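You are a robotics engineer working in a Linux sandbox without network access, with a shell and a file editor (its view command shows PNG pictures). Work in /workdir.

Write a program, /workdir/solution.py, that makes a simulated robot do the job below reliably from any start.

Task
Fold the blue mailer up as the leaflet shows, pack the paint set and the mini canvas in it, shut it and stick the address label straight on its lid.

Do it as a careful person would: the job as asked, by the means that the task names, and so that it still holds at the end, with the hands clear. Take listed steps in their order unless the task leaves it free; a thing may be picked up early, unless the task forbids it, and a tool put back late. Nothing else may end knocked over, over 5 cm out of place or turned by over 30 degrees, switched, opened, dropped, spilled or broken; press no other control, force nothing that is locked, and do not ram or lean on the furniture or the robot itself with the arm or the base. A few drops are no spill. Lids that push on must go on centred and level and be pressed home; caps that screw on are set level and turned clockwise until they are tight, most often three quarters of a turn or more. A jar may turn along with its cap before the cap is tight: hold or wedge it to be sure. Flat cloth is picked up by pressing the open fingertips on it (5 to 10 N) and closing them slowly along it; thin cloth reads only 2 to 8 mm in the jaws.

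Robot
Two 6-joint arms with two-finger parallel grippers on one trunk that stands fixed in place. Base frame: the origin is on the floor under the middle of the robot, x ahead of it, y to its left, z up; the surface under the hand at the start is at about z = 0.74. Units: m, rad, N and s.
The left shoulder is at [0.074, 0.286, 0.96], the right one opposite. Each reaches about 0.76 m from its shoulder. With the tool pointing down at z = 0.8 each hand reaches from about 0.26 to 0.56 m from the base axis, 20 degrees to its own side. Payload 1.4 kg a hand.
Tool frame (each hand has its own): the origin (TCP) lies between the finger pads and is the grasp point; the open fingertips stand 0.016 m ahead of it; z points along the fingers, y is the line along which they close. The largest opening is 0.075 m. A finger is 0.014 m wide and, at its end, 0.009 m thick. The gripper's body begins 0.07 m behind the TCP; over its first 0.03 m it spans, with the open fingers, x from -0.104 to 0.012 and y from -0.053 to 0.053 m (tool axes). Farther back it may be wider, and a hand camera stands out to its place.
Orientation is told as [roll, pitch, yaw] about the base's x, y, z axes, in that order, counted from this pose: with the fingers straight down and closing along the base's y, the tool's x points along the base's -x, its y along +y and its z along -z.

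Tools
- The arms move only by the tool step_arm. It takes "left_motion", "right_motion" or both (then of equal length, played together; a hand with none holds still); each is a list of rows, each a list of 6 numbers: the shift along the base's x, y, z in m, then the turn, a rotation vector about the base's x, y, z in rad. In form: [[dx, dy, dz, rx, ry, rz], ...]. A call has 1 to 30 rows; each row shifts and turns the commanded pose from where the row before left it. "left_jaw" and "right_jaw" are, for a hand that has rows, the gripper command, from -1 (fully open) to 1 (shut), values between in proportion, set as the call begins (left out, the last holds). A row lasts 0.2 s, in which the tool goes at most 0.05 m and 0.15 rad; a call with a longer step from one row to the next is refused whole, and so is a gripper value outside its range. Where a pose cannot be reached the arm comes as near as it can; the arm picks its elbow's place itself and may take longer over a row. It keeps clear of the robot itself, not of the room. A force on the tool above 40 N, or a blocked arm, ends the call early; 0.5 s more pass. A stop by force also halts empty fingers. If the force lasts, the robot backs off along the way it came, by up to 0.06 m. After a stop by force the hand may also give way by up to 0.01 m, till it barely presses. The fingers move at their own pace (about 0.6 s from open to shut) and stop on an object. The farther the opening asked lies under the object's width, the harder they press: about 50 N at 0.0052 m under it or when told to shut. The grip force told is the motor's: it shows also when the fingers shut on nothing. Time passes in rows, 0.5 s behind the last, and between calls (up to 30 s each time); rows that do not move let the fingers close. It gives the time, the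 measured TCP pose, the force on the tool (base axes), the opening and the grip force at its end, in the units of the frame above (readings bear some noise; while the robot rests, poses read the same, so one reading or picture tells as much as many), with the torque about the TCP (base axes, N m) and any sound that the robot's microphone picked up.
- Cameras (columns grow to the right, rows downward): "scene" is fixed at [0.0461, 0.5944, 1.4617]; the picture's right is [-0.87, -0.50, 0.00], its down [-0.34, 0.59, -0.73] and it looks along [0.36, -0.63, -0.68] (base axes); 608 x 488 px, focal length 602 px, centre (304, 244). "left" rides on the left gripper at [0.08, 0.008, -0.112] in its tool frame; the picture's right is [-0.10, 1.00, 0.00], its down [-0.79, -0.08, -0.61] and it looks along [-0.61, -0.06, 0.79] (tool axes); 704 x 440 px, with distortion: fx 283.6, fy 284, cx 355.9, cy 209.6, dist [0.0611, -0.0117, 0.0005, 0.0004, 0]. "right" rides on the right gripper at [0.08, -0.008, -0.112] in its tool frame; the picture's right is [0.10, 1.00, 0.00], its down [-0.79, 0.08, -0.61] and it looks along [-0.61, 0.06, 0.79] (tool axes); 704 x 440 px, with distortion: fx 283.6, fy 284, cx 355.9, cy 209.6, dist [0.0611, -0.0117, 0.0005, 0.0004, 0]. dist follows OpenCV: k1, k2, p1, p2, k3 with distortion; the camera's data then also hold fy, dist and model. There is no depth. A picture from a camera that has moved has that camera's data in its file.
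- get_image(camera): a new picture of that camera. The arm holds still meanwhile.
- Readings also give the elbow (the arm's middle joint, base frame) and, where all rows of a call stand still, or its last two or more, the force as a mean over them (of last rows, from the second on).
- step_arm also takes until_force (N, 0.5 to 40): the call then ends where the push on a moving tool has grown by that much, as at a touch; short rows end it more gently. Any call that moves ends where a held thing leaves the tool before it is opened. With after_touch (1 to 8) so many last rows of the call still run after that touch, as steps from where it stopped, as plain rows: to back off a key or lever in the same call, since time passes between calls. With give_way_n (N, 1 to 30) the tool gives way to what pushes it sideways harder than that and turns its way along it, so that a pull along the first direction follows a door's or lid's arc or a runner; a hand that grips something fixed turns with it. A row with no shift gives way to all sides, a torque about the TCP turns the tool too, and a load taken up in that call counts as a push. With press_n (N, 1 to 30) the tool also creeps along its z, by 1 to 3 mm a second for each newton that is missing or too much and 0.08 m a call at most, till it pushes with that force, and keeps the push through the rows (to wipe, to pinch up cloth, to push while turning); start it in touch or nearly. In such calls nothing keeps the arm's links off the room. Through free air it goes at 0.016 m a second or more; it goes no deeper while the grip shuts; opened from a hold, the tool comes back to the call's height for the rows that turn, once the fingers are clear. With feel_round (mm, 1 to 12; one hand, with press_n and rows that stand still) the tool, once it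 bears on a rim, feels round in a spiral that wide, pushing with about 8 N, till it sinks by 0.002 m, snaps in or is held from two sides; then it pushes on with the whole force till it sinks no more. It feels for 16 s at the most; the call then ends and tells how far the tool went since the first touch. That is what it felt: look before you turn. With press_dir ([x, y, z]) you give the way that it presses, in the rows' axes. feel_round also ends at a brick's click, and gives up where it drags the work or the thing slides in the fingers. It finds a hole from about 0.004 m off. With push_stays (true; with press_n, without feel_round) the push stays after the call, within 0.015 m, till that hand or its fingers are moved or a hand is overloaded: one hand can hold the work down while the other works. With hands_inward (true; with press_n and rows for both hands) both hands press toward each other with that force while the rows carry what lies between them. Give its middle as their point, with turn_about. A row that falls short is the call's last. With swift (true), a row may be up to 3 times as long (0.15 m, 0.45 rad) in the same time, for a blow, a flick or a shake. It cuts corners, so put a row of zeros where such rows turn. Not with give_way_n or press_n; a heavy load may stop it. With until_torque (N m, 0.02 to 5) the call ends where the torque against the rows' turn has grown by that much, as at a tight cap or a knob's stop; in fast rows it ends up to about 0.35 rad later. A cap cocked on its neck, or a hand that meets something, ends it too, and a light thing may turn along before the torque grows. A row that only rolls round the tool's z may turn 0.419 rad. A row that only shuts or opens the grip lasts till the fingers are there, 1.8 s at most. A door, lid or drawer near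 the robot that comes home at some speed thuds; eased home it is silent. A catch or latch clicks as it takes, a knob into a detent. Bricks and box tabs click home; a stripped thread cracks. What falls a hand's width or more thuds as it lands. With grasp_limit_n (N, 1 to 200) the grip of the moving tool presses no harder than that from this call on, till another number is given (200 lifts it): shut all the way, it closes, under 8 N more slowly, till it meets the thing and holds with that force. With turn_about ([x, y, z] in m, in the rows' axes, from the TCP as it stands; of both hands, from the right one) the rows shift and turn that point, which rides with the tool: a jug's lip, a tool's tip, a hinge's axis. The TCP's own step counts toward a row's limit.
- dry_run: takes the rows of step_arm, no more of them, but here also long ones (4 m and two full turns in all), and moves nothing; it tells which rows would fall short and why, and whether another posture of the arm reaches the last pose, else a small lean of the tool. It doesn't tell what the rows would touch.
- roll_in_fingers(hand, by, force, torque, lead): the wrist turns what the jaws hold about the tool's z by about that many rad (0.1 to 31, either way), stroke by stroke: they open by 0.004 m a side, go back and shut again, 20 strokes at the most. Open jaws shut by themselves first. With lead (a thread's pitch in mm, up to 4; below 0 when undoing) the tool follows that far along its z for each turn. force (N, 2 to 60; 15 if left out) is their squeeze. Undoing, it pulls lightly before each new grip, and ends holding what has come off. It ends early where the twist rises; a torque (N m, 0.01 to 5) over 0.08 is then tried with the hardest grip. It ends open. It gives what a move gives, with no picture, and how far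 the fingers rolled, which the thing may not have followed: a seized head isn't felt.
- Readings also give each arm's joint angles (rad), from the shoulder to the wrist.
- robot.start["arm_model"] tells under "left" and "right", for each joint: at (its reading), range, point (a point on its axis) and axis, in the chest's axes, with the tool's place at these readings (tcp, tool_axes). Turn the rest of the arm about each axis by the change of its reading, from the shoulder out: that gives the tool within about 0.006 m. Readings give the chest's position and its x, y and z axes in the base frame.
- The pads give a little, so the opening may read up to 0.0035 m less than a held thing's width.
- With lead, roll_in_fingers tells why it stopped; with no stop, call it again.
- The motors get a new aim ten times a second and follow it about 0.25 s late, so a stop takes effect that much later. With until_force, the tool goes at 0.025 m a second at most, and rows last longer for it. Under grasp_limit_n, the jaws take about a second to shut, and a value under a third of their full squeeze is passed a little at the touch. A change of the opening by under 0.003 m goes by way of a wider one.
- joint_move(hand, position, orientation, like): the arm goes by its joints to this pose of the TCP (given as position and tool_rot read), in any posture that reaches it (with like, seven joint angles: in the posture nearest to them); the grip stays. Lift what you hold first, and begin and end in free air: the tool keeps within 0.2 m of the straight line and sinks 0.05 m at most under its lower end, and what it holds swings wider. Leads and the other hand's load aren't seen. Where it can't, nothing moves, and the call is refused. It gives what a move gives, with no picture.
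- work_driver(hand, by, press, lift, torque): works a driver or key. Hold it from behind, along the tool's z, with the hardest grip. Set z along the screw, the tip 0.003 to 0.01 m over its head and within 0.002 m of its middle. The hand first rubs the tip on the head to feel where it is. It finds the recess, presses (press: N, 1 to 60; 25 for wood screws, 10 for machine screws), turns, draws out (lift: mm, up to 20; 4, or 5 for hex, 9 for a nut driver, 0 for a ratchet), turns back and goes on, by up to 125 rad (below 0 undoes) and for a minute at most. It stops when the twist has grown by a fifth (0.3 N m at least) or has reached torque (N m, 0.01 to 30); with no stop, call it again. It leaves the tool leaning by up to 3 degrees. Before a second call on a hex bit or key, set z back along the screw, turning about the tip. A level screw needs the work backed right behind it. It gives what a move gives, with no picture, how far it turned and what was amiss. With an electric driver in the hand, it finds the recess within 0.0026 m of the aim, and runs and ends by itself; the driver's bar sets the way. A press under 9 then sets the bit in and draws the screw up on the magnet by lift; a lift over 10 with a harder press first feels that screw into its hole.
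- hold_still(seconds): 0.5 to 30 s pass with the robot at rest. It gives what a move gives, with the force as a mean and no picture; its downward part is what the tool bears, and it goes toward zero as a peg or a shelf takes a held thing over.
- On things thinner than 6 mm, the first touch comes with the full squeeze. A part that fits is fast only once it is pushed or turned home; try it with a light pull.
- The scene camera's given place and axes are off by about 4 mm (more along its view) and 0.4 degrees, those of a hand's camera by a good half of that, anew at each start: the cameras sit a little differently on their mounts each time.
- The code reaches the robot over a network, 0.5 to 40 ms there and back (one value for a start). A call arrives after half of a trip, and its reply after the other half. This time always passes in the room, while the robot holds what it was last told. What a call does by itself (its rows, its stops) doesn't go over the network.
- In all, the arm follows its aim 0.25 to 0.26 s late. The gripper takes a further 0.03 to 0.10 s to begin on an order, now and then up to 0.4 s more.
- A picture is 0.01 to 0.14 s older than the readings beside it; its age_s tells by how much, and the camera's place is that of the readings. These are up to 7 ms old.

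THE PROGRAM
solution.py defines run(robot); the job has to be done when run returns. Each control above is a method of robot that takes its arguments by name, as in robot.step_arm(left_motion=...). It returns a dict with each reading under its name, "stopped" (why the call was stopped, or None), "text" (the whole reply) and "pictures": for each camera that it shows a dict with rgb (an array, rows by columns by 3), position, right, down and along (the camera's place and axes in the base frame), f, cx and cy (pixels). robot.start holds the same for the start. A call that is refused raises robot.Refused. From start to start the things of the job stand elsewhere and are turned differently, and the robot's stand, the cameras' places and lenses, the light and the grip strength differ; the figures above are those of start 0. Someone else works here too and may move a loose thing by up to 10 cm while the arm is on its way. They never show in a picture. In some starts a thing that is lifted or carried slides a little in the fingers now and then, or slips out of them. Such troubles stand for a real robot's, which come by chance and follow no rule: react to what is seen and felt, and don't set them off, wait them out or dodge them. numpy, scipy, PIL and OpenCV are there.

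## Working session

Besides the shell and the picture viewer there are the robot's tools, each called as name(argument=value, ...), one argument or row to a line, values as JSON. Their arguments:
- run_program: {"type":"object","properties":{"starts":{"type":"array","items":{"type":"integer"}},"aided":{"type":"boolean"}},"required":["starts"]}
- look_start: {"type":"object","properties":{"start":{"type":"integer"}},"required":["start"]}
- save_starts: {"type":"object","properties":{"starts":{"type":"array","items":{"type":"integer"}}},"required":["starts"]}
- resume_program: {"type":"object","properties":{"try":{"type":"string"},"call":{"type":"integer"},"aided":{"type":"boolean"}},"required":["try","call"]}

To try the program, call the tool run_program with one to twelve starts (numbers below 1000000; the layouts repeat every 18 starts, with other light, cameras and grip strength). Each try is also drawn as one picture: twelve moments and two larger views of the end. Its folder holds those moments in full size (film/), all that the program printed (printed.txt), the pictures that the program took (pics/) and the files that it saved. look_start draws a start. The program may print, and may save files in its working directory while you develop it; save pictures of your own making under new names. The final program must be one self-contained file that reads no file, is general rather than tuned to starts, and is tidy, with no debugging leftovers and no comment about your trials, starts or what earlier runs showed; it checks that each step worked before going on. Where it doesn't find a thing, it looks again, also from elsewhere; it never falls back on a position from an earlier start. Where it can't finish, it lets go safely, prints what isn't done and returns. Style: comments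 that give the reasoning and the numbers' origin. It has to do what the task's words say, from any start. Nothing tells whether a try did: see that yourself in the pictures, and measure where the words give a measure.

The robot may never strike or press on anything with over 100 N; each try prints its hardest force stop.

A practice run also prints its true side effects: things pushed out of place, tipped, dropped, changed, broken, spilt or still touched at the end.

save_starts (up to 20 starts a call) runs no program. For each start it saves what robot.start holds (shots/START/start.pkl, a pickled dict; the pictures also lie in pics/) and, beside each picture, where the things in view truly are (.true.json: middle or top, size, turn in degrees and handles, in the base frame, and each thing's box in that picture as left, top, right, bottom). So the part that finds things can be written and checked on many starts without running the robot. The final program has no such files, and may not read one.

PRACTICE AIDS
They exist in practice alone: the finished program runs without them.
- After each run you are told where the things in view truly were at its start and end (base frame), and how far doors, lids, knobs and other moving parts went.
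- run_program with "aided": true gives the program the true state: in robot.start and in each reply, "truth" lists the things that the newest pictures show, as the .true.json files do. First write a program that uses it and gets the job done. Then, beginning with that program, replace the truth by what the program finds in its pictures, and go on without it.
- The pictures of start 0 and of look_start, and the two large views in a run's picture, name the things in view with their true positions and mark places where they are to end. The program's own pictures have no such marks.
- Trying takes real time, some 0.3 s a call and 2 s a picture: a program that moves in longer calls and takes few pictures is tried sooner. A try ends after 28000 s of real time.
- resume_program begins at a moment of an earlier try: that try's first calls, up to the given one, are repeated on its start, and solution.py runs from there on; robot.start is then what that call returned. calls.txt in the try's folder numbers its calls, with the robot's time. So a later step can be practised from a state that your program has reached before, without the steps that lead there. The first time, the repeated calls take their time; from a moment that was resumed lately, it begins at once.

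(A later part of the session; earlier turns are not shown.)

```bash
cd /workdir; cat src/kin.py src/see.py src/hand.py
```

```text
import contextlib
import itertools
import math
import re
import time

import cv2
import numpy as np
from scipy import ndimage, optimize, sparse
from scipy.sparse.csgraph import dijkstra
from scipy.spatial import ConvexHull, cKDTree
from scipy.spatial.distance import cdist
from scipy.spatial.transform import Rotation

EX, EY, EZ = np.eye(3)
HANDS = ("left", "right")
TABLE = 0.740
DOWN = np.diag([-1.0, 1.0, -1.0])   # tool axes (columns) at tool_rot = 0


def unit(v):
    v = np.asarray(v, float)
    return v / np.linalg.norm(v)


def cross(a, b):
    """np.cross for one pair, many times faster."""
    return np.array([a[1] * b[2] - a[2] * b[1], a[2] * b[0] - a[0] * b[2], a[0] * b[1] - a[1] * b[0]])


def dot(a, b):
    return (a * b).sum(-1)


def rot(vec):
    """Rotation matrix of a rotation vector."""
    return cv2.Rodrigues(np.asarray(vec, float))[0]


def rotvec(matrix):
    return Rotation.from_matrix(matrix).as_rotvec()


def wrap(angle):
    return (angle + np.pi) % (2 * np.pi) - np.pi


def pose(position=(0, 0, 0), axes=None):
    T = np.eye(4)
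    T[:3, 3] = position
    if axes is not None:
        T[:3, :3] = axes
    return T


def inv(T):
    return pose(-T[:3, :3].T @ T[:3, 3], T[:3, :3].T)


def apply(T, points):
    return np.asarray(points, float) @ T[:3, :3].T + T[:3, 3]


def turn_about(point, axis, angle):
    R = rot(np.asarray(axis, float) * angle)
    return pose(point - R @ point, R)


def between(A, B, s):
    """The pose a share s of the way from A to B."""
    turn = rotvec(B[:3, :3] @ A[:3, :3].T)
    return pose(A[:3, 3] + s * (B[:3, 3] - A[:3, 3]), rot(s * turn) @ A[:3, :3])


def shifted(T, shift):
    return pose(T[:3, 3] + shift, T[:3, :3])


def nudged(T, step):
    """T moved by a shift and a rotation vector in its own axes."""
    return T @ pose(step[:3], rot(step[3:]))


def on_table(x, y, yaw):
    return pose([x, y, TABLE], rot(yaw * EZ))


def yaw_of(T):
    return math.atan2(T[1, 0], T[0, 0])


def least_squares(errors, x, step, scale=None, rounds=4):
    """Gauss-Newton from x. Errors far beyond scale count little. Gives x, its errors and its information."""
    x = np.array(x, float)
    for _ in range(rounds):
        e = errors(x)
        J = np.array([(errors(x + d) - e) / step for d in step * np.eye(len(x))]).T
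        change = np.zeros(len(x))
        for k in range(1 if scale is None else 4):
            weight = np.ones(len(e)) if k == 0 else 1 / (1 + ((e + J @ change) / scale) ** 2)
            information = (J.T * weight) @ J + 1e-9 * np.eye(len(x))
            change = -np.linalg.solve(information, (J.T * weight) @ e)
        x += change
    return x, errors(x), information


def read_pose(reply, hand):
    R = Rotation.from_euler("xyz", reply[hand + "_tool_rot"]).as_matrix() @ DOWN
    return pose(reply[hand + "_position"], R)


class Kinematics:
    """One arm, from robot.start["arm_model"]; the unused third joint is left out."""
    JOINTS = [0, 1, 3, 4, 5, 6]
    # From the model: where the last two axes cross (tool axes), and the three links in the arm's plane.
    WRIST = np.array([-0.044, 0.0, -0.1663])
    UPPER_ARM, FOREARM, WRIST_LINK = 0.264, 0.2523, 0.074

    def __init__(self, start, hand):
        m = start["arm_model"][hand]
        chest = np.asarray(start["chest position"], float)
        self.at = np.array(m["at"])[self.JOINTS]
        self.range = np.array(m["range"])[self.JOINTS]
        self.points = np.array(m["point"])[self.JOINTS] + chest
        self.axes = np.array([unit(m["axis"][j]) for j in self.JOINTS])
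        R = np.array(m["tool_axes"], float).T
        self.tool = pose(m["tcp"] + chest, Rotation.from_matrix(R).as_matrix())
        self.zero, _, outward = self.layout(self.tool)
        self.sense = np.sign([self.axes[0, 2], 1, 1, 1, self.axes[4] @ outward, self.axes[5] @ R[:, 2]])

    def forward(self, q):
        """Tool pose, and a point on and the direction of each joint's axis."""
        T, points, axes = np.eye(4), [], []
        for p, a, d in zip(self.points, self.axes, q - self.at):
            points.append(apply(T, p))
            axes.append(T[:3, :3] @ a)
            T = T @ turn_about(p, a, d)
        return T @ self.tool, np.array(points), np.array(axes)

    def jacobian(self, q):
        T, points, axes = self.forward(q)
        return T, np.vstack([np.cross(axes, T[:3, 3] - points).T, axes.T])

    def layout(self, T):
        """The arm for tool poses, elbow up: its bends (NaN if too far), its joints' places, the fifth axis."""
        x, z = T[..., :3, 0], T[..., :3, 2]
        wrist = T[..., :3, :3] @ self.WRIST + T[..., :3, 3]
        away = wrist - self.points[0]
        heading = np.arctan2(away[..., 1], away[..., 0])
        radial = np.stack([np.cos(heading), np.sin(heading), 0 * heading], -1)
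        normal = np.cross(EZ, radial)
        outward = np.cross(z, normal)
        outward /= np.linalg.norm(outward, axis=-1, keepdims=True) + 1e-12
        pitch_joint = wrist + self.WRIST_LINK * np.cross(outward, normal)
        span = pitch_joint - self.points[0] - 0.02 * radial - 0.041 * EZ
        length, rise = np.linalg.norm(span, axis=-1), np.arctan2(span[..., 2], dot(span, radial))
        a, b = self.UPPER_ARM, self.FOREARM
        length = np.where((length < a + b) & (length > a - b), length, np.nan)
        upper = rise + np.arccos((length ** 2 + a ** 2 - b ** 2) / (2 * length * a))
        fore = rise - np.arccos((length ** 2 + b ** 2 - a ** 2) / (2 * length * b))
        pitch = np.arctan2(outward[..., 2], dot(outward, radial))
        roll = np.arctan2(dot(np.cross(x, outward), z), -dot(x, outward))
        bends = np.stack([heading, -upper, upper - fore, fore - pitch, np.arcsin(dot(z, normal)), roll], -1)
        elbow = pitch_joint - b * np.nan_to_num(np.cos(fore)[..., None] * radial + np.sin(fore)[..., None] * EZ)
        return bends, (wrist, pitch_joint, elbow), outward

    def posture(self, T):
        """Joint angles for tool poses; the ranges aren't enforced."""
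        return self.at + self.sense * (self.layout(T)[0] - self.zero)

    def margin(self, q):
        """Distance of the nearest joint from its end (rad); below 0 is out of range."""
        # The robot doesn't follow a command with a nearly straight elbow, so that range counts as shorter.
        ends = np.minimum(q - self.range[:, 0], self.range[:, 1] - q).min(-1)
        return np.nan_to_num(np.minimum(ends, q[..., 2] - 0.52), nan=-1)

    def shape(self, T, hand):
        """Balls that cover the hand, the wrist's motors and the forearm."""
        _, (wrist, pitch_joint, elbow), outward = self.layout(T)
        centres = [wrist + 0.064 * outward] + [pitch_joint + s * (elbow - pitch_joint) for s in np.linspace(0, 1, 6)]
        centres = np.stack(centres, -2)
        # The radii include the margin that the robot keeps between its arms.
        radii = np.broadcast_to(np.c_[[0.042, 0.045] + [0.036] * 5], centres.shape[:-1] + (1,))
        return np.concatenate([placed(T, hand), np.concatenate([centres, radii], -1)], -2)


class Camera:
    """A picture with its lens, and the pose (columns: right, down, along) it was taken from."""

    def __init__(self, picture):
        self.rgb = np.asarray(picture["rgb"])
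        self.f = np.array([picture["f"], picture.get("fy", picture["f"])])
        # The given centre counts from the picture's corner, numpy from the first pixel's middle.
        self.centre = np.array([picture["cx"], picture["cy"]]) - 0.5
        self.dist = np.array(picture.get("dist", np.zeros(5)), float)
        axes = np.array([picture["right"], picture["down"], picture["along"]], float).T
        self.T = pose(picture["position"], Rotation.from_matrix(axes).as_matrix())
        self.given, self.arm = self.T, None
        self.hidden, self.colours = np.zeros(self.rgb.shape[:2], np.uint8), {}

    @property
    def chroma(self):
        return self.rgb[..., 2].astype(np.float32) - self.rgb[..., 0]

    @property
    def blue(self):
        return self.chroma / (self.rgb[..., 2].astype(np.float32) + self.rgb[..., 0] + 20)

    def shows(self, colour):
        """1 where the picture has a colour, else 0. The limits lie between what the things show in any light."""
        if not self.colours:
            blue, light = self.blue, self.rgb.max(-1)
            # Colour casts and glare differ, so the other colours are told from the table as it looks in this picture.
            table = np.median(np.r_[blue[(blue < -0.06) & (light > 85)][::7], -0.12])
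            warm = blue < 0.5 * table
            grey, orange = ~warm & (blue < 0.2), (blue < 1.4 * table - 0.04) & (light > 85)
            masks = {"card": blue > 0.22, "wood": warm & ~orange & (light > 85), "orange": orange,
                     "white": grey & (light > 135), "dark": grey & (light < 125)}
            self.colours = {name: np.packbits(mask & (self.hidden == 0)) for name, mask in masks.items()}
        return np.unpackbits(self.colours[colour], count=self.hidden.size).reshape(self.hidden.shape).astype(np.float32)

    def hide(self, balls):
        """Marks what lies behind the hull of some balls."""
        depth = (balls[:, :3] - self.T[:3, 3]) @ self.T[:3, 2]
        balls = balls[depth > 0.02]
        # The balls cut the corners of the fingers' roots, which are nearest to the hand's camera.
        margin = np.interp(depth[depth > 0.02], [0.08, 0.14], [0.008, 0.002])[:, None, None]
        if len(balls):
            ring = np.array([(math.cos(a), math.sin(a), 0) for a in np.arange(8) * np.pi / 4]) @ self.T[:3, :3].T
            pixels = self.project(balls[:, None, :3] + (balls[:, None, 3:] + margin) * ring).reshape(-1, 2)
            cv2.fillConvexPoly(self.hidden, cv2.convexHull(pixels.astype(np.int32)), 1)

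    def project(self, points, T=None):
        T = self.T if T is None else T
        p = (np.asarray(points, float) - T[:3, 3]) @ T[:3, :3]
        z = np.maximum(p[..., 2], 1e-3)
        x, y = p[..., 0] / z, p[..., 1] / z
        k1, k2, p1, p2, k3 = self.dist
        r2 = np.minimum(x * x + y * y, 3.0)   # the polynomial holds inside the picture only
        g = 1 + r2 * (k1 + r2 * (k2 + r2 * k3))
        out = np.stack([x * g + 2 * p1 * x * y + p2 * (r2 + 2 * x * x),
                        y * g + p1 * (r2 + 2 * y * y) + 2 * p2 * x * y], -1)
        return out * self.f + self.centre

    def rays(self, pixels):
        K = np.array([[self.f[0], 0, self.centre[0]], [0, self.f[1], self.centre[1]], [0, 0, 1]])
        p = cv2.undistortPoints(np.asarray(pixels, float).reshape(-1, 1, 2), K, self.dist).reshape(-1, 2)
        return np.c_[p, np.ones(len(p))] @ self.T[:3, :3].T

    def on_plane(self, pixels, z):
        d = self.rays(pixels)
        return self.T[:3, 3] + d * ((z - self.T[2, 3]) / d[:, 2])[:, None]

    def inside(self, pixels, border=2):
        h, w = self.rgb.shape[:2]
        return ((pixels[..., 0] > border) & (pixels[..., 0] < w - 1 - border)
                & (pixels[..., 1] > border) & (pixels[..., 1] < h - 1 - border))


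def sample(image, pixels):
    p = np.asarray(pixels, np.float32)
    flat = p.reshape(-1, p.shape[-2], 2) if p.ndim > 2 else p[None]
    out = cv2.remap(image, flat[..., 0], flat[..., 1], cv2.INTER_LINEAR, borderMode=cv2.BORDER_REPLICATE)
    return out.reshape(p.shape[:-1] + image.shape[2:])


TIP = 0.0135   # from the TCP to where the fingertips touch


def tool(tip, along, across):
    """The tool pose that has its fingertips at tip, points along one direction and closes across another."""
    z = unit(along)
    y = unit(across - z * (np.asarray(across, float) @ z))
    return pose(np.asarray(tip, float) - TIP * z, np.c_[np.cross(y, z), y, z])


def tip_of(T):
    return apply(T, [0, 0, TIP])


def with_tip(tip, axes):
    return pose(np.asarray(tip, float) - TIP * axes[:, 2], axes)


def hand_parts(opening):
    """Balls (x, y, z, radius) that cover each finger, the gripper's body, the wrist and the camera; tool axes."""
    # A finger is a triangle, flat on the tool's +x side and sloping away on the other: x, z and its thickness.
    edge = [(0.005, TIP - 0.002, 0.004), (-0.004, TIP - 0.002, 0.004), (-0.053, -0.039, 0.016),
            (-0.083, -0.048, 0.02), (-0.083, -0.06, 0.02), (0.005, -0.06, 0.02)]
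    rim = np.vstack([np.linspace(a, b, n, endpoint=False)
                     for a, b, n in zip(edge, edge[1:] + edge[:1], (1, 7, 2, 1, 4, 7))])
    rim = np.vstack([rim, [(-0.01, -0.012, 0.009), (-0.012, -0.034, 0.014), (-0.028, -0.034, 0.014)]])
    fingers = [[(x, side * (opening / 2 + 0.002 + out * thick), z, 0.002) for x, z, thick in rim for out in (0, 1)]
               for side in (-1, 1)]
    body = [(*p, 0.007) for p in itertools.product(np.linspace(-0.086, 0, 5), np.linspace(-0.045, 0.045, 6),
                                                   (-0.068, -0.09))]
    wrist = [(-0.046, 0, z, 0.03) for z in (-0.115, -0.14, -0.165)]
    stalk = [(x, 0, -0.128, 0.007) for x in np.arange(-0.01, 0.08, 0.015)]
    return [np.array(part) for part in fingers + [body, wrist, stalk + [(0.088, 0, -0.121, 0.017)]]]


def hand_shape(opening):
    return np.vstack(hand_parts(opening))


SHUT_HAND = hand_shape(0.0)
AJAR_HAND = hand_shape(0.03)
OPEN_HAND = hand_shape(0.075)


def outermost(hand, count):
    """Some of the balls, far apart: enough to keep a hand off large things."""
    picked = [len(hand) - 1]
    while len(picked) < count:
        picked.append(cdist(hand[:, :3], hand[picked, :3]).min(1).argmax())
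    return picked


OUTERMOST = outermost(OPEN_HAND, 40)


def upper(hand, beyond):
    """The hand without its fingertips."""
    return hand[hand[:, 2] < TIP - beyond]


def placed(T, balls):
    """Balls carried to one pose or to many."""
    centres = balls[:, :3] @ np.swapaxes(T[..., :3, :3], -1, -2) + T[..., None, :3, 3]
    return np.concatenate([centres, np.broadcast_to(balls[:, 3:], centres.shape[:-1] + (1,))], -1)


def box_distance(points, T, half):
    """Distance of each point from a box; below 0 inside."""
    d = np.abs(apply(inv(T), points)) - half
    return np.linalg.norm(np.maximum(d, 0), axis=-1) + np.minimum(d.max(-1), 0)


def gap_between(a, b):
    return (cdist(a[:, :3], b[:, :3]) - a[:, 3:] - b[:, 3]).min()


def trunk_distance(points):
    """From the shelf that the arms stand on and from their shoulders, less the margin that the robot keeps."""
    shelf = box_distance(points, pose([0.0, 0.0, 0.826]), np.array([0.166, 0.43, 0.034]))
    x, y, z = np.moveaxis(points, -1, 0)
    return np.minimum(shelf, np.sqrt((x - 0.06) ** 2 + (np.abs(y) - 0.3) ** 2 + (z - np.clip(z, 0.86, 1.0)) ** 2) - 0.07)


def trunk_gap(balls):
    return (trunk_distance(balls[..., :3]) - balls[..., 3]).min(-1)


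# The four long edges of the shut fingers, up to 0.04 m from their tips.
FINGER_EDGES = np.array([(x, side * (0.0072 + 0.19 * d), TIP - d) for d in np.arange(0, 0.04, 0.001)
                         for x in (0.0055, -0.007 - 0.9 * max(0, d - 0.002)) for side in (-1, 1)])
```

```bash
cd /workdir; cat src/arm.py
```

```text
class Trouble(Exception):
    """A step that didn't work."""


class Arm:
    """One arm: its readings, its command, and the calibration that turns readings into true poses."""
    # Calibration: joint offsets, sag per N m of weight, shift and tilt of the shoulder, camera mount.
    SPREAD = np.r_[np.radians([2, 2, 2, 3, 2, 2]), np.radians([0.001, 0.06, 0.1, 0.25, 0.25, 0.5]),
                   0.015, 0.008, 0.008, np.radians([0.3, 0.7]), [0.002] * 3, np.radians([0.25] * 3)]
    USUAL = np.r_[np.zeros(6), np.radians([0, 0.02, 0.03, 0.45, 0.4, 0.5]), np.zeros(11)]
    STIFFNESS = np.array([150, 250, 120, 20, 10, 12.0])   # N m a radian, from pressing on the table

    def __init__(self, start, hand):
        self.hand = hand
        self.side = 1 if hand == "left" else -1
        self.kin = Kinematics(start, hand)
        self.fix = self.USUAL.copy()
        self.command = read_pose(start, hand)
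        self.read(start)
        self.mount = inv(self.reading) @ Camera(start["pictures"][hand]).T
        self.aim = self.now()
        self.load = np.zeros((0, 4))   # balls round what the hand carries, in tool axes
        self.retreat = None            # while it holds the mailer down: the way back
        self.usual_weight = self.weight(self.kin.posture(pose([0.38, 0.1 * self.side, 0.78], DOWN)))[1]

    def read(self, reply):
        self.reading = read_pose(reply, self.hand)
        self.q = np.array(reply[self.hand + "_joint angles"])[Kinematics.JOINTS]
        self.opening = reply[self.hand + "_opening"]
        self.squeeze = reply[self.hand + "_gripper_force"]
        self.force = np.array(reply.get(self.hand + "_mean force", reply[self.hand + "_ft_force"]))

    def weight(self, q):
        """The tool's pose by the readings and the torque of the arm's own weight at each joint."""
        T, p, a = self.kin.forward(q)
        # Rough masses: their scale is absorbed by the fitted sag.
        masses = np.array([0, 1.4, 1.0, 0.45, 0.4, 0.7])
        centres = np.array([p[0], (p[1] + p[2]) / 2, (p[2] + p[3]) / 2, p[4], p[5], apply(T, [-0.04, 0, -0.09])])
        beyond = np.cumsum(masses[::-1])[::-1]
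        moment = np.cumsum((masses[:, None] * centres)[::-1], 0)[::-1] - beyond[:, None] * p
        return T, 9.81 * (moment[:, 0] * a[:, 1] - moment[:, 1] * a[:, 0])

    def correction(self, q, fix=None, weight=None):
        """The true tool pose is this times the pose that is read at q."""
        fix = self.fix if fix is None else fix
        T, torque = self.weight(q) if weight is None else weight
        bent = self.kin.forward(q + fix[:6] + fix[6:12] * torque)[0]
        shoulder = self.kin.points[0]
        tilt = rot([fix[15], fix[16], 0])
        return pose(shoulder - tilt @ shoulder + fix[12:15], tilt) @ bent @ inv(T)

    def lens(self, fix=None):
        fix = self.fix if fix is None else fix
        return self.mount @ pose(fix[17:20], rot(fix[20:23]))

    def now(self):
        return self.correction(self.q) @ self.reading

    def solve(self, target):
        """The command and the joint angles that give a true pose."""
        q = self.kin.posture(target)
        q = self.q if np.isnan(q).any() else q
        for _ in range(3):
            command = inv(self.correction(q)) @ target
            found = self.kin.posture(command)
            q = q if np.isnan(found).any() else found
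        return command, found

    def loaded(self, T, force, at=None, torque=0):
        """Where to aim so that the hand stands at T while it pushes at a point (its tips) and twists so hard."""
        q = self.solve(T)[1]
        if np.isnan(q).any():
            return T
        free, J = self.kin.jacobian(q)
        wrench = np.r_[force, cross((tip_of(T) if at is None else at) - T[:3, 3], force) + torque]
        bent = self.kin.forward(q + J.T @ wrench / self.STIFFNESS)[0]
        return pose(T[:3, 3] + bent[:3, 3] - free[:3, 3], bent[:3, :3] @ free[:3, :3].T @ T[:3, :3])

    def reach(self, T):
        """How far true poses are from the joints' ends, at 0.1 m for a radian; the sag is taken as in a usual pose."""
        offset = self.fix[:6] + self.fix[6:12] * self.usual_weight
        return 0.1 * self.kin.margin(self.kin.posture(pose(-self.fix[12:15]) @ T) - offset)

    def room(self, T, hand=SHUT_HAND):
        return np.minimum(self.reach(T), trunk_gap(self.kin.shape(T, hand)))


class Rig:
    """Both arms, moved along lists of true poses."""

    def __init__(self, robot):
        self.robot = robot
        self.arms = {h: Arm(robot.start, h) for h in HANDS}
        self.left, self.right = self.arms["left"], self.arms["right"]
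        self.reply, self.clicks = robot.start, 0
        self.scene = Camera(robot.start["pictures"]["scene"]).T

    def take(self, reply):
        self.reply = reply
        self.clicks += "click" in reply["text"]
        for arm in self.arms.values():
            arm.read(reply)
        return reply

    def play(self, paths, jaws=None, again=0, **options):
        """Each path is a list of true poses, one a row.

        The jolt of jaws that close under load can pass for an overload; the rows are taken up again so many times.
        """
        count = max(len(p) for p in paths.values())
        paths = {arm: list(path) + [path[-1]] * (count - len(path)) for arm, path in paths.items()}
        commands = {arm: [] for arm in paths}
        for arm, path in paths.items():
            for target in path:
                command, found = arm.solve(target)
                if arm.kin.margin(found) < -0.04:
                    raise Trouble(f"the {arm.hand} hand can't reach {np.round(target[:3, 3], 3)}")
                commands[arm].append(command)
        first = 0
        while first < count:
            last = min(first + 24, count)
            ahead = {arm: commands[arm][first:last] for arm in paths}
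            # After a stop the first step may be a long one.
            lead = math.ceil(max(rows_between(arm.command, ahead[arm][0], 1) for arm in paths) / 1.05)
            arguments = {arm.hand + "_jaw": jaw(w) for arm, w in (jaws or {}).items()}
            for arm in paths:
                poses = [between(arm.command, ahead[arm][0], k / lead) for k in range(lead)] or [arm.command]
                poses += ahead[arm]
                arguments[arm.hand + "_motion"] = [
                    np.r_[B[:3, 3] - A[:3, 3], rotvec(B[:3, :3] @ A[:3, :3].T)].tolist() for A, B in zip(poses, poses[1:])]
            try:
                reply = self.take(self.robot.step_arm(**arguments, **options))
            except self.robot.Refused as refusal:
                raise Trouble(str(refusal)) from None
            for arm in paths:
                arm.command, arm.aim = commands[arm][last - 1], paths[arm][last - 1]
            stop = reply["stopped"]
            if stop:
                pushes = self.after_stop(paths)
                if "left the tool" not in stop:
                    debug('  stop', again, stop[:75])
                    again -= 1
                    if again < 0 or max(np.linalg.norm(arm.force) for arm in paths) > 15:
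                        raise Trouble(stop)
                if pushes:
                    self.play(pushes)
                last = first + max(0, int(re.search(r"row (\d+)", stop)[1]) - max(lead, 1))
            elif "out of reach" in reply["text"]:
                for arm in paths:
                    self.anchor(arm)
                raise Trouble(next(line for line in reply["text"].splitlines() if "out of reach" in line))
            first = last

    def move(self, goals, speed=0.2, jaws=None, **options):
        """Straight through each hand's list of poses; both hands keep in step."""
        goals = {a: g if isinstance(g, list) else [g] for a, g in goals.items()}
        paths = {arm: [] for arm in goals}
        last = {arm: arm.aim for arm in goals}
        for k in range(max(len(g) for g in goals.values())):
            ends = {arm: g[min(k, len(g) - 1)] for arm, g in goals.items()}
            count = max(1, math.ceil(max(rows_between(last[arm], ends[arm], speed) for arm in goals)))
            for arm in goals:
                paths[arm] += [between(last[arm], ends[arm], (i + 1) / count) for i in range(count)]
            last = ends
        self.play(paths, jaws, **options)

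    def grip(self, widths, **options):
        self.play({arm: [arm.aim] * 3 for arm in widths}, widths, **options)

    def wait(self, seconds):
        parts = math.ceil(seconds / 30)
        for _ in range(parts):
            if self.take(self.robot.hold_still(seconds=seconds / parts))["stopped"] and (pushes := self.after_stop(())):
                self.play(pushes)

    def after_stop(self, moving):
        """A stop drops the commands of both hands. Gives the rows with which a holding hand takes its push up again."""
        pushes = {arm: [arm.aim] * 2 for arm in self.arms.values() if arm.retreat and arm not in moving}
        for arm in self.arms.values():
            self.anchor(arm)
        return pushes

    def anchor(self, arm):
        """Makes the command known again by sending the arm to where it is."""
        arm.command, arm.aim = arm.reading, arm.now()
        angles = Rotation.from_matrix(arm.command[:3, :3] @ DOWN).as_euler("xyz")
        with contextlib.suppress(self.robot.Refused):
            self.take(self.robot.joint_move(hand=arm.hand, position=arm.command[:3, 3].tolist(),
                                            orientation=angles.tolist(), like=np.insert(arm.q, 2, 0).tolist()))

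    def settle(self, arm):
        """In free air the hand follows its command; if it hasn't, the robot has cut the command short unannounced."""
        if np.linalg.norm(arm.reading[:3, 3] - arm.command[:3, 3]) > 0.008:
            debug('settle', (arm.reading - arm.command)[:3, 3] * 1000)
            aim = arm.aim
            self.anchor(arm)
            self.move({arm: aim}, speed=0.1)

    def insist(self, arm, T):
        """Under load the soft joints leave the fingertips short of T, so the aim is moved on by what is missing."""
        for _ in range(2):
            missing = tip_of(T) - tip_of(arm.now())
            if np.linalg.norm(missing) > 0.002:
                self.move({arm: shifted(arm.aim, np.clip(missing, -0.008, 0.008))}, speed=0.05)

    def look(self, name):
        """A picture with the calibrated pose of its camera."""
        camera = Camera(self.robot.get_image(camera=name)["pictures"][name])
        if name in self.arms:
            arm = self.arms[name]
            camera.arm, camera.q, camera.reading = arm, arm.q, arm.reading
            camera.T = arm.now() @ arm.lens()
        else:
            camera.T = self.scene
        for arm in self.arms.values():
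            parts = [placed(arm.now(), part) for part in hand_parts(arm.opening)]
            for part in parts[:3] if arm is camera.arm else parts + [arm.kin.shape(arm.now(), SHUT_HAND)[-6:]]:
                camera.hide(part)
        return camera


def jaw(width):
    return float(np.clip(1 - 2 * width / 0.075, -1, 1))


def rows_between(A, B, speed):
    """Rows from A to B; a row lasts 0.2 s and may hold 0.05 m and 0.15 rad."""
    shift = np.linalg.norm(B[:3, 3] - A[:3, 3])
    turn = np.linalg.norm(rotvec(B[:3, :3] @ A[:3, :3].T))
    return max(shift / min(0.2 * speed, 0.045), turn / min(0.135, 2 * speed))
```

```bash
cd /workdir; cat src/mailer.py src/plan.py
```

```text
def make_panels():
    """name: (parent, a point on the crease, the way from the crease into the panel, outline), on the flat blank (m).

    The sizes were measured on pictures of the blank. A name's second part is the side: 1 right, -1 left.
    """
    tuck = [(73.6, 203), (73.7, 235), (71, 243), (66.3, 249.3), (59.6, 253.5), (52, 255.3)]
    front = [(85, -49), (85, -108.2), (10, -108.2), (7, -101)]
    table = {"floor": (None, (0, 0), (0, 1), box_corners(-88.4, 88.4, -49, 49)),
             "front": ("floor", (0, -49), (0, -1), [(-u, v) for u, v in front] + [(0, -98)] + front[::-1]),
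             "back": ("floor", (0, 49), (0, 1), box_corners(-85, 85, 49, 108.2)),
             "lid": ("back", (0, 108.2), (0, 1), box_corners(-78.5, 78.5, 108.2, 203)),
             "tuck": ("lid", (0, 203), (0, 1), tuck + [(-u, v) for u, v in tuck[::-1]])}
    ear = [(85, 52), (128, 52), (131, 55), (131, 89.8), (105.6, 104.4), (85, 105.6)]
    wing = [(77, 109.5), (90, 113.2), (103, 121.2), (116, 134.3), (128, 150), (128, 177.4), (77, 196)]
    for s in (1, -1):
        sides = {"front ear": ("front", 85, [(u, -v) for u, v in ear[::-1]]),
                 "back ear": ("back", 85, ear),
                 "wing": ("lid", 77, wing),
                 "outer": ("floor", 88.4, box_corners(88.4, 147.3, -50.3, 50.3)),
                 "top": (("outer", s), 147.3, box_corners(147.3, 154.1, -46, 46)),
                 "inner": (("top", s), 154.1, [(154.1, -46), (212, -43), (212, 43), (154.1, 46)])}
        for name, (parent, crease, outline) in sides.items():
            table[name, s] = (parent, (s * crease, 0), (s, 0), [(s * u, v) for u, v in outline[::s]])
    return {name: (parent, np.array([*at, 500 * CARD]) / 1000, np.array([*way, 0.0]), np.array(outline) / 1000)
            for name, (parent, at, way, outline) in table.items()}


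def hull_sides(outline):
    corners = outline[ConvexHull(outline).vertices]
    along = np.roll(corners, -1, 0) - corners
    normals = np.c_[along[:, 1], -along[:, 0]] / np.linalg.norm(along, axis=1)[:, None]
    return normals, dot(normals, corners)


def along_outline(outline, step):
    points = [np.linspace(a, b, int(np.linalg.norm(b - a) / step) + 1, endpoint=False)
              for a, b in zip(outline, np.roll(outline, -1, 0))]
    return np.pad(np.vstack(points), ((0, 0), (0, 1)), constant_values=CARD / 2)


HEIGHT = 62   # mm, of the side walls
PANELS = make_panels()
SIDES = {name: hull_sides(panel[3]) for name, panel in PANELS.items()}
EDGES = {name: along_outline(panel[3], 0.025) for name, panel in PANELS.items()}


class Mailer:
    """Where the floor lies and how far each crease is folded (degrees; 0 flat, 90 as in the shut box)."""

    def __init__(self, T, angles=None):
        self.T = T
        self.angles = {name: 0.0 for name in PANELS} | (angles or {})
        self.frames = {"floor": T}

    def folded(self, angles):
        return Mailer(self.T, self.angles | angles)

    def moved(self, T):
        return Mailer(on_table(*T[:2, 3], yaw_of(T)), self.angles)

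    def own(self):
        """The same in its own frame."""
        return Mailer(np.eye(4), self.angles)

    def frame(self, name):
        """The pose that takes a panel's points from the flat blank to where they are now."""
        if name not in self.frames:
            parent, at, way, _ = PANELS[name]
            self.frames[name] = self.frame(parent) @ turn_about(at, cross(way, EZ), math.radians(self.angles[name]))
        return self.frames[name]

    def slope(self, name):
        """A panel's angle with those of the parallel creases before it."""
        parent, _, way, _ = PANELS[name]
        return self.angles[name] + (self.slope(parent) if parent != "floor" and way @ PANELS[parent][2] > 0 else 0)

    def locked(self, side):
        return self.slope(("inner", side)) > 263

    def at(self, name, u, v, w=1.5):
        """A point given in mm on the flat blank; w is 0 on the outer face and 3 on the inner."""
        return apply(self.frame(name), np.array([u, v, w]) / 1000)

    def way(self, name, u, v, w):
        return self.frame(name)[:3, :3] @ unit([u, v, w])

    def crease(self, name, along=0):
        """A frame on a panel's crease, fixed to its parent: x outward, y along the crease, z to the inner face."""
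        parent, at, way, outline = PANELS[name]
        side = cross(EZ, way)
        return self.frame(parent) @ pose(at + along / 1000 * np.abs(side), np.c_[way, side, EZ])

    def gap(self, balls, skip=()):
        """The distance between some balls and the panels; a little short off their corners."""
        gaps = []
        for name in PANELS:
            if name not in skip:
                p = apply(inv(self.frame(name)), balls[..., :3])
                normals, offsets = SIDES[name]
                beside = np.maximum((p[..., :2] @ normals.T - offsets).max(-1), 0)
                gaps.append((np.hypot(beside, p[..., 2] - CARD / 2) - CARD / 2 - balls[..., 3]).min(-1))
        return np.min(gaps, 0)

    def rims(self):
        """Points along the edges of all panels, as balls."""
        points = np.vstack([apply(self.frame(name), EDGES[name]) for name in PANELS])
        return np.c_[points, np.zeros(len(points))]

    def touching(self, name, u, v, axes, face=-1, level=False):
        """The tool pose with the shut fingers at (u, v) and just on a panel's outer (-1) or inner (1) face."""
        F = self.frame(name)
        T = with_tip(self.at(name, u, v, 1.5 + 1.5 * face), axes)
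        p = apply(inv(F) @ T, FINGER_EDGES)
        outline = PANELS[name][3]
        over = ((p[:, :2] >= outline.min(0)) & (p[:, :2] <= outline.max(0))).all(1)
        depth = (CARD / 2 - face * (p[over, 2] - CARD / 2)).max()
        away = F[:3, 2] * [1, 1, not level]
        return shifted(T, face * depth * away / (away @ away))

    def grasping(self, name, u, v, flip, tilt=0):
        """The tool pose with the jaws across a panel, coming over its free edge, tilted in the panel's plane."""
        F = self.frame(name)[:3, :3]
        return tool(self.at(name, u, v), -F @ rot(math.radians(tilt) * EZ) @ PANELS[name][2], flip * F[:, 2])

    def leaning(self, toward, lean, facing):
        """Tool axes: the fingers' flat side faces one way, then the wrist leans toward another (degrees from u)."""
        axis = rot(math.radians(toward) * EZ) @ EY
        return self.T[:3, :3] @ rot(math.radians(lean) * axis) @ rot(math.radians(facing - 180) * EZ) @ DOWN


def crease_moment(length, angle, most=0):
    """What a crease pushes back with (N m) at this angle, when it has been folded that far or to most before."""
    # Measured: the card keeps 0.565 of every degree beyond 13, and springs with 3 N m a radian and metre.
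    return 3.0 * length * math.radians(angle - 0.565 * max(0, max(angle, most) - 13))


class Room:
    """The table and how far each point above it is from the things that stand there."""
    CELL = 0.007
    CORNER = np.array([0.0, -0.77, TABLE])
    SHAPE, LEVELS = (130, 220), 80

    def __init__(self, heights, table):
        self.heights, self.table = heights, table
        layers = [self.cells() + level * self.CELL * EZ for level in range(self.LEVELS)]

        def field(distance):
            return np.dstack([np.float32(distance(points)) for points in layers])

        plate = field(trunk_distance)
        # What else each kind of thing must keep off: a hand that works alone has the other arm parked beside it.
        # The shelf's size includes the margin that the robot keeps with its hands, which the card doesn't need.
        self.robot = {"card": plate + 0.012, "hand": plate} | {
            hand: np.minimum(plate, field(lambda p: box_distance(p, pose([0.19, -side * 0.41, 1.17]), [0.18, 0.085, 0.21])))
            for hand, side in zip(HANDS, (1, -1))}
        self.set_things([])

    @classmethod
    def unseen(cls):
        """The room before it is mapped: the table's loose things are up to 0.08 m high, leaflets stand at its back."""
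        x = cls.cells()[..., 0]
        return cls(np.clip(3 * (x - 0.48), 0.08, 0.35), x > 0)

    @classmethod
    def mapped(cls, views, blank, boxes):
        """From pictures of the table with the flat blank and some known loose things on it."""
        cells = cls.cells()
        wood, free = [camera.shows("wood") for camera in views], [1 - camera.hidden for camera in views]

        def shows_table(z):
            """Whether about half of the pictures show the table behind each cell at this height."""
            seen, in_view = (sum(table_map(camera, np.float32(image), cls.CELL, cls.CORNER[:2], cls.SHAPE, TABLE + z)
                                 for camera, image in zip(views, images)) for images in (wood, free))
            # From afar, parts of the robot that aren't masked hide much, so the near pictures have their own say.
            return (seen > 0.9) & ((seen > 0.42 * in_view) | (mosaic(views, wood, cls.CELL, cls.CORNER[:2], cls.SHAPE, TABLE + z) > 0.5))

        bare = ndimage.binary_opening(shows_table(0), np.ones((3, 3)))
        # The table is square to the robot; its front and its left end are where most of the wood stops.
        rows, columns = np.flatnonzero(bare.sum(1) > 25), np.flatnonzero(bare.sum(0) > 15)
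        table = np.zeros(cls.SHAPE, bool)
        table[rows[0] + 1:, :columns[-1]] = True
        flat = apply(inv(blank), cells)
        known = bare | ~table | np.array([[cv2.pointPolygonTest(OUTLINE.astype(np.float32), p[:2], True) > -0.012
                                           for p in row] for row in flat])
        for T, half in boxes:
            known |= (np.abs(apply(inv(T), cells))[..., :2] < half[:2] + 0.012 + half[2]).all(-1)
        known = ~ndimage.binary_opening(~known, np.ones((3, 3)), border_value=1)
        # Where no table shows past a thing, it is a leaflet, which leans back by 1 in 3.
        behind = cells[..., 0] - np.maximum.accumulate(np.where(known, cells[..., 0], 0), 0)
        heights = np.where(known, 0, np.minimum(0.01 + 3 * behind, 0.4))
        for z in np.arange(0.22, 0.01, -0.02):
            heights[~known & shows_table(z)] = z
        # Shadows make low patches: small ones, and some beside the loose things.
        patches, count = ndimage.label(heights > 0)
        shadow = (ndimage.maximum(heights, patches, range(count + 1)) < 0.045) & (np.bincount(patches.ravel()) < 60)
        heights[shadow[patches]] = 0
        for T, half in boxes:
            heights[(heights < 0.045) & (np.abs(apply(inv(T), cells))[..., :2] < half[:2] + 0.045).all(-1)] = 0
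        return cls(heights, table)

    @classmethod
    def cells(cls):
        return np.dstack([*(np.indices(cls.SHAPE) * cls.CELL + cls.CORNER[:2, None, None]), np.full(cls.SHAPE, TABLE)])

    def set_things(self, boxes):
        """Adds loose things, each a pose and its half sizes, to what stands fixed."""
        heights = self.heights.copy()
        for T, half in boxes:
            under = (np.abs(apply(inv(T), self.cells()))[..., :2] < half[:2]).all(-1)
            heights[under] = np.maximum(heights[under], T[2, 3] + half[2] - TABLE)
        free = (np.arange(self.LEVELS) + 0.5) * self.CELL > heights[..., None]
        field = np.float32((ndimage.distance_transform_edt(free) - 0.5) * self.CELL)
        self.fields = {kind: np.minimum(field, near).ravel() for kind, near in self.robot.items()}

    def index(self, points, axis):
        cell = ((points[..., axis] - self.CORNER[axis]) / self.CELL + 0.5).astype(np.int32)
        return np.clip(cell, 0, (*self.SHAPE, self.LEVELS)[axis] - 1)

    def gap(self, balls, kind="hand"):
        flat = (self.index(balls, 0) * self.SHAPE[1] + self.index(balls, 1)) * self.LEVELS + self.index(balls, 2)
        return (self.fields[kind][flat] - balls[..., 3]).min(-1)

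    def bears(self, points):
        return self.table[self.index(points, 0), self.index(points, 1)].all(-1)


# A clearance of GOOD covers what the arms' calibration and their sag leave open; under TIGHT nothing is tried.
GOOD, TIGHT = 0.014, 0.005


class Way:
    """One hand's part in a step: key poses in the mailer's frame, the first of them in free air."""

    def __init__(self, poses, shape, how, cost=0.0, presses=False, only=None, shared=(slice(None),)):
        self.poses, self.shape, self.how, self.cost = np.array(poses), shape, how, cost
        self.presses = presses   # on the card, so that the table must be under its last pose
        self.only = only         # the arm that it is for, if not for both
        self.shared = shared     # for each duty of the other hand, the poses at which it is there too

    def clearance(self, arm, stations, room, alone):
        T = stations[:, None] @ self.poses
        gap = np.where((room.bears(T[:, -1:, :3, 3]) | (not self.presses)) & (self.only in (None, arm)), 1.0, -1.0)
        for k in range(len(self.poses)):
            ok = gap > TIGHT
            gap[ok] = np.minimum(gap[ok], arm.reach(T[ok, k]))
        for k in range(len(self.poses)):
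            ok = gap > TIGHT
            balls = arm.kin.shape(T[ok, k], self.shape[OUTERMOST])
            gap[ok] = np.minimum(gap[ok], room.gap(balls, arm.hand if alone else "hand"))
        return gap


class Step:
    """Something to be done to the mailer. It offers ways for the working hand and for one that holds."""
    name = ""
    support = [(0, 0)]   # places on the blank (mm) that need the table under them
    failures = ()        # the arm, the way and the station of each try that didn't work

    def ways(self, m):
        raise NotImplementedError

    def duties(self, m):
        """For each thing that the other hand has to do in turn, the holds that would serve."""
        return []

    def states(self, m):
        return [m]

    def sequel(self, m):
        """Steps of which one has to be possible afterwards at the same station, and the mailer as they find it."""
        return [], m


class Choice:
    """The best way of doing a step, for each of many places of the mailer (stations)."""

    def __init__(self, step, bench, m=None):
        self.step, self.m, self.room, self.arms = step, m or bench.mailer.own(), bench.room, bench.arms
        self.ways, self.duties, self.hand_gaps = step.ways(self.m), step.duties(self.m), {}
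        steps, after = step.sequel(self.m)
        self.sequel = [Choice(later, bench, after) for later in steps]
        self.here = bench.mailer.T
        self.weigh(self.here[None])

    def weigh(self, stations):
        step, m, room, self.stations = self.step, self.m, self.room, stations
        self.space = np.where(room.bears(placed(stations, np.pad(step.support, ((0, 0), (0, 2))) / 1000)), 1.0, -1.0)
        # The card may come nearer to things than a hand may, and where it lies already it has room.
        lying = np.where(np.abs(stations - self.here).max((1, 2)) < 1e-6, 1, rims_gap(m.rims(), stations, room))
        swept = [state.rims()[np.abs(state.rims() - m.rims()).max(1) > 0.001] for state in step.states(m)]
        for gap in [lying] + [rims_gap(rims, stations, room) for rims in swept if len(rims)]:
            self.space = np.minimum(self.space, gap + 0.008)
        self.work = self.values(self.ways, self.space > TIGHT, not self.duties)
        for arm, how, T in step.failures:
            # What has failed at about this station is left as a last resort, and that arm is trusted less there.
            near = np.linalg.norm((stations - T)[:, :2] @ [[0.1, 0], [0, 0], [0, 0], [0, 1]], axis=(1, 2)) < 0.04
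            share = np.where(near, np.array([[0.15 if way.how == how else 0.7] for way in self.ways] or 1), 1)
            values = self.work[self.arms.index(arm)]
            values[:] = np.minimum(values, TIGHT + share * (values - TIGHT))
        by_arm, self.holding = self.work.max(1), []
        for holds in self.duties:
            self.holding.append(self.values(holds, by_arm.max(0) > TIGHT, False))
            by_arm = np.minimum(by_arm, self.holding[-1].max(1)[::-1])
        self.value = by_arm.max(0)
        for later in self.sequel:
            later.weigh(stations)
        if self.sequel:
            self.value = np.minimum(self.value, np.max([later.value for later in self.sequel], 0))

    def values(self, ways, wanted, alone):
        """Clearance less cost, by arm, way and station."""
        out = np.full((2, max(1, len(ways)), len(wanted)), -1, np.float32)
        for (a, arm), (w, way) in itertools.product(enumerate(self.arms), enumerate(ways)):
            gap = np.minimum(way.clearance(arm, self.stations[wanted], self.room, alone), self.space[wanted])
            out[a, w, wanted] = np.minimum(gap, 2 * GOOD) - way.cost
        return out

    def best(self, k):
        """At one station: the value, the working arm and its way, the other arm and its hold for each duty."""
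        best = (-1.0,)
        for flat in np.argsort(-self.work[..., k], None)[:24]:
            a, w = np.unravel_index(flat, self.work.shape[:2])
            value, holds = self.work[a, w, k], []
            for duty in range(len(self.duties)):
                if value > max(best[0], TIGHT):
                    value, hold = self.beside(a, w, duty, k, max(best[0], TIGHT), value)
                    holds.append(hold)
            if value > max(best[0], TIGHT):
                best = (value, self.arms[a], self.ways[w], self.arms[1 - a], *holds)
        if self.sequel and best[0] > TIGHT:
            best = (min(best[0], max(later.best(k)[0] for later in self.sequel)), *best[1:])
        return best

    def beside(self, a, w, duty, k, least, enough):
        """The best hold for a duty beside a way of the working arm, and its value."""
        way, holds, S = self.ways[w], self.duties[duty], self.stations[k]
        poses = way.poses[way.shared[duty]]
        if not holds:
            return -1.0, None
        if (w, duty) not in self.hand_gaps:
            self.hand_gaps[w, duty] = hands_apart(placed(poses, way.shape), placed(np.array([h.poses[-1] for h in holds]), SHUT_HAND))
        hopes = np.minimum(self.holding[duty][1 - a, :, k], self.hand_gaps[w, duty])
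        order = np.argsort(-hopes)[:30]
        order = order[hopes[order] > least]
        if not len(order):
            return -1.0, None
        # The forearms, unlike the hands, lie differently at each station.
        swept = self.arms[a].kin.shape(S @ poses, way.shape)
        balls = self.arms[1 - a].kin.shape(S @ np.array([holds[h].poses[-1] for h in order]), SHUT_HAND)
        hand = len(SHUT_HAND)
        values = np.min([hopes[order], hands_apart(swept[:, hand:], balls), hands_apart(swept[:, OUTERMOST], balls[:, hand:])], 0)
        return min(values.max(), enough), holds[order[values.argmax()]]


def hands_apart(swept, others):
    """The room between one arm's balls in some poses and the other's in each of some, less what the robot keeps."""
    swept = swept.reshape(-1, 4)
    small, large = swept[swept[:, 3] < 0.01], swept[swept[:, 3] >= 0.01]
    gaps = cdist(others.reshape(-1, 4)[:, :3], large[:, :3]) - large[:, 3] - 0.003
    gaps = gaps.min(1).reshape(others.shape[:2])
    if len(small):
        distance, nearest = cKDTree(small[:, :3]).query(others[..., :3], distance_upper_bound=0.1)
        gaps = np.minimum(gaps, distance - np.r_[small[:, 3], 0][nearest] - 0.007)
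    return (gaps - others[..., 3]).min(1)


def rims_gap(rims, stations, room):
    """How far points of the mailer are from the things on the table, and from the robot, at each station."""
    return np.concatenate([room.gap(placed(part, rims), "card") for part in np.array_split(stations, len(stations) // 2000 + 1)])


def handles(m):
    """Holds by which the mailer can be slid about: on standing flaps and walls, or with both fingertips on the card."""
    spots = [("front", u, -84) for u in (-35, 35)] + [("tuck", 0, 232)]
    spots += [(("inner", s), s * 188, 0) for s in (1, -1)] + [(("wing", s), s * 104, 160) for s in (1, -1)]
    spots = [(name, u, v) for name, u, v in spots if 55 < m.slope(name) < 110 and m.at(name, u, v)[2] < 0.075]
    spots += [(("outer", s), s * 125, -10) for s in (1, -1) if m.locked(s)]
    ways = []
    for (name, u, v), flip, tilt in itertools.product(spots, (1, -1), (0, -20, 20) if len(spots) < 4 else (0,)):
        # The jaws come down nearer to upright than the flap stands, and turn it that far.
        turn = np.clip(88 - m.slope(name), -8, 18)
        G, own = m.folded({name: m.angles[name] + turn}).grasping(name, u, v, flip, tilt), [name]
        if name[0] == "outer":
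            G, own = shifted(G, 0.0034 * m.way(name, 0, 0, 1)), [key for key in PANELS if key[1] == name[1]]
        poses, width = [shifted(G, -0.055 * G[:3, 2]), G], 0.028 + 0.001 * abs(turn)
        if m.gap(placed(np.array(poses), hand_shape(width)), own).min() > 0.005:
            # A pull on the front wall could bend it open again while nothing holds it.
            ways.append(Way(poses, hand_shape(width), (name, width), abs(tilt) * 1e-4 + 0.002 * (name == "front")))
    return ways


class Routes:
    """The stations that the mailer can be slid to, with what it takes to get there."""
    STEP = (0.015, 0.015, math.radians(7.5))
    REGRASP = 25   # as costly as so many steps

    def __init__(self, bench):
        m, room = bench.mailer.own(), bench.room
        here = np.r_[bench.mailer.T[:2, 3], yaw_of(bench.mailer.T)]
        spans = [np.arange(min(0, round((low - at) / step)), max(0, round((high - at) / step)) + 1)
                 for at, step, low, high in zip(here, self.STEP, (0.2, -0.34), (0.54, 0.22))] + [np.arange(48)]
        index = np.stack(np.meshgrid(*spans, indexing="ij"), -1)
        places = here + index.reshape(-1, 3) * self.STEP
        stations = np.array([on_table(0, 0, yaw) for yaw in places[:48, 2]])[index[..., 2].ravel()]
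        stations[:, :2, 3] = places[:, :2]
        first = np.flatnonzero(~index.reshape(-1, 3).any(1))[0]
        gap = rims_gap(m.rims(), stations, room)
        middle = placed(stations, np.array([[0, 0.02, 0, 0], [0, 0.06, 0, 0]]))
        free = (gap >= min(0.004, gap[first])) & room.bears(middle)
        free[first] = True
        number = np.where(free, np.cumsum(free) - 1, -1).reshape(index.shape[:3])
        self.stations, self.gap, self.first, n = stations[free], gap[free], number.ravel()[first], free.sum()
        self.grasps = [(arm, way) for arm in bench.rig.arms.values() for way in handles(m)]
        # One layer of the graph for the mailer let go, and one for each grasp.
        padded = np.pad(number, ((1, 1), (1, 1), (0, 0)), constant_values=-1)
        steps = [(np.roll(padded, d, (0, 1, 2))[1:-1, 1:-1][number >= 0], np.linalg.norm(d))
                 for d in itertools.product((-1, 0, 1), repeat=3) if d > (0, 0, 0)]
        near = np.clip(1 - self.gap / 0.015, 0, 2) * 6
        edges = [(np.zeros(0, np.int32),) * 3]
        for layer, (arm, way) in enumerate(self.grasps, 1):
            reach = way.clearance(arm, self.stations, room, True)
            ok = reach > 0.01
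            a = np.flatnonzero(ok)
            edges.append((np.int32(a), np.int32(a + layer * n), self.REGRASP * (0.5 + 100 * way.cost) + 0 * a))
            for b, length in steps:
                a = np.flatnonzero(ok & (b >= 0) & ok[b])
                edges.append((np.int32(a + layer * n), np.int32(b[a] + layer * n), length * (1 + near[a] + near[b[a]])))
        a, b, cost = map(np.concatenate, zip(*edges))
        graph = sparse.csr_matrix((cost, (a, b)), shape=(n * (len(self.grasps) + 1),) * 2)
        cost, self.before = dijkstra(graph, False, self.first, True)
        self.cost = cost[:n]

    def first_stroke(self, goal):
        """The grasp and the stations of the first part of the way to a station, and whether that is all of it."""
        nodes, n = [goal], len(self.stations)
        while nodes[-1] != self.first:
            nodes.append(self.before[nodes[-1]])
        stroke = list(itertools.takewhile(lambda node: node >= n, nodes[-2::-1]))
        return self.grasps[stroke[0] // n - 1], self.stations[np.array(stroke) % n], len(stroke) == len(nodes) - 2
```

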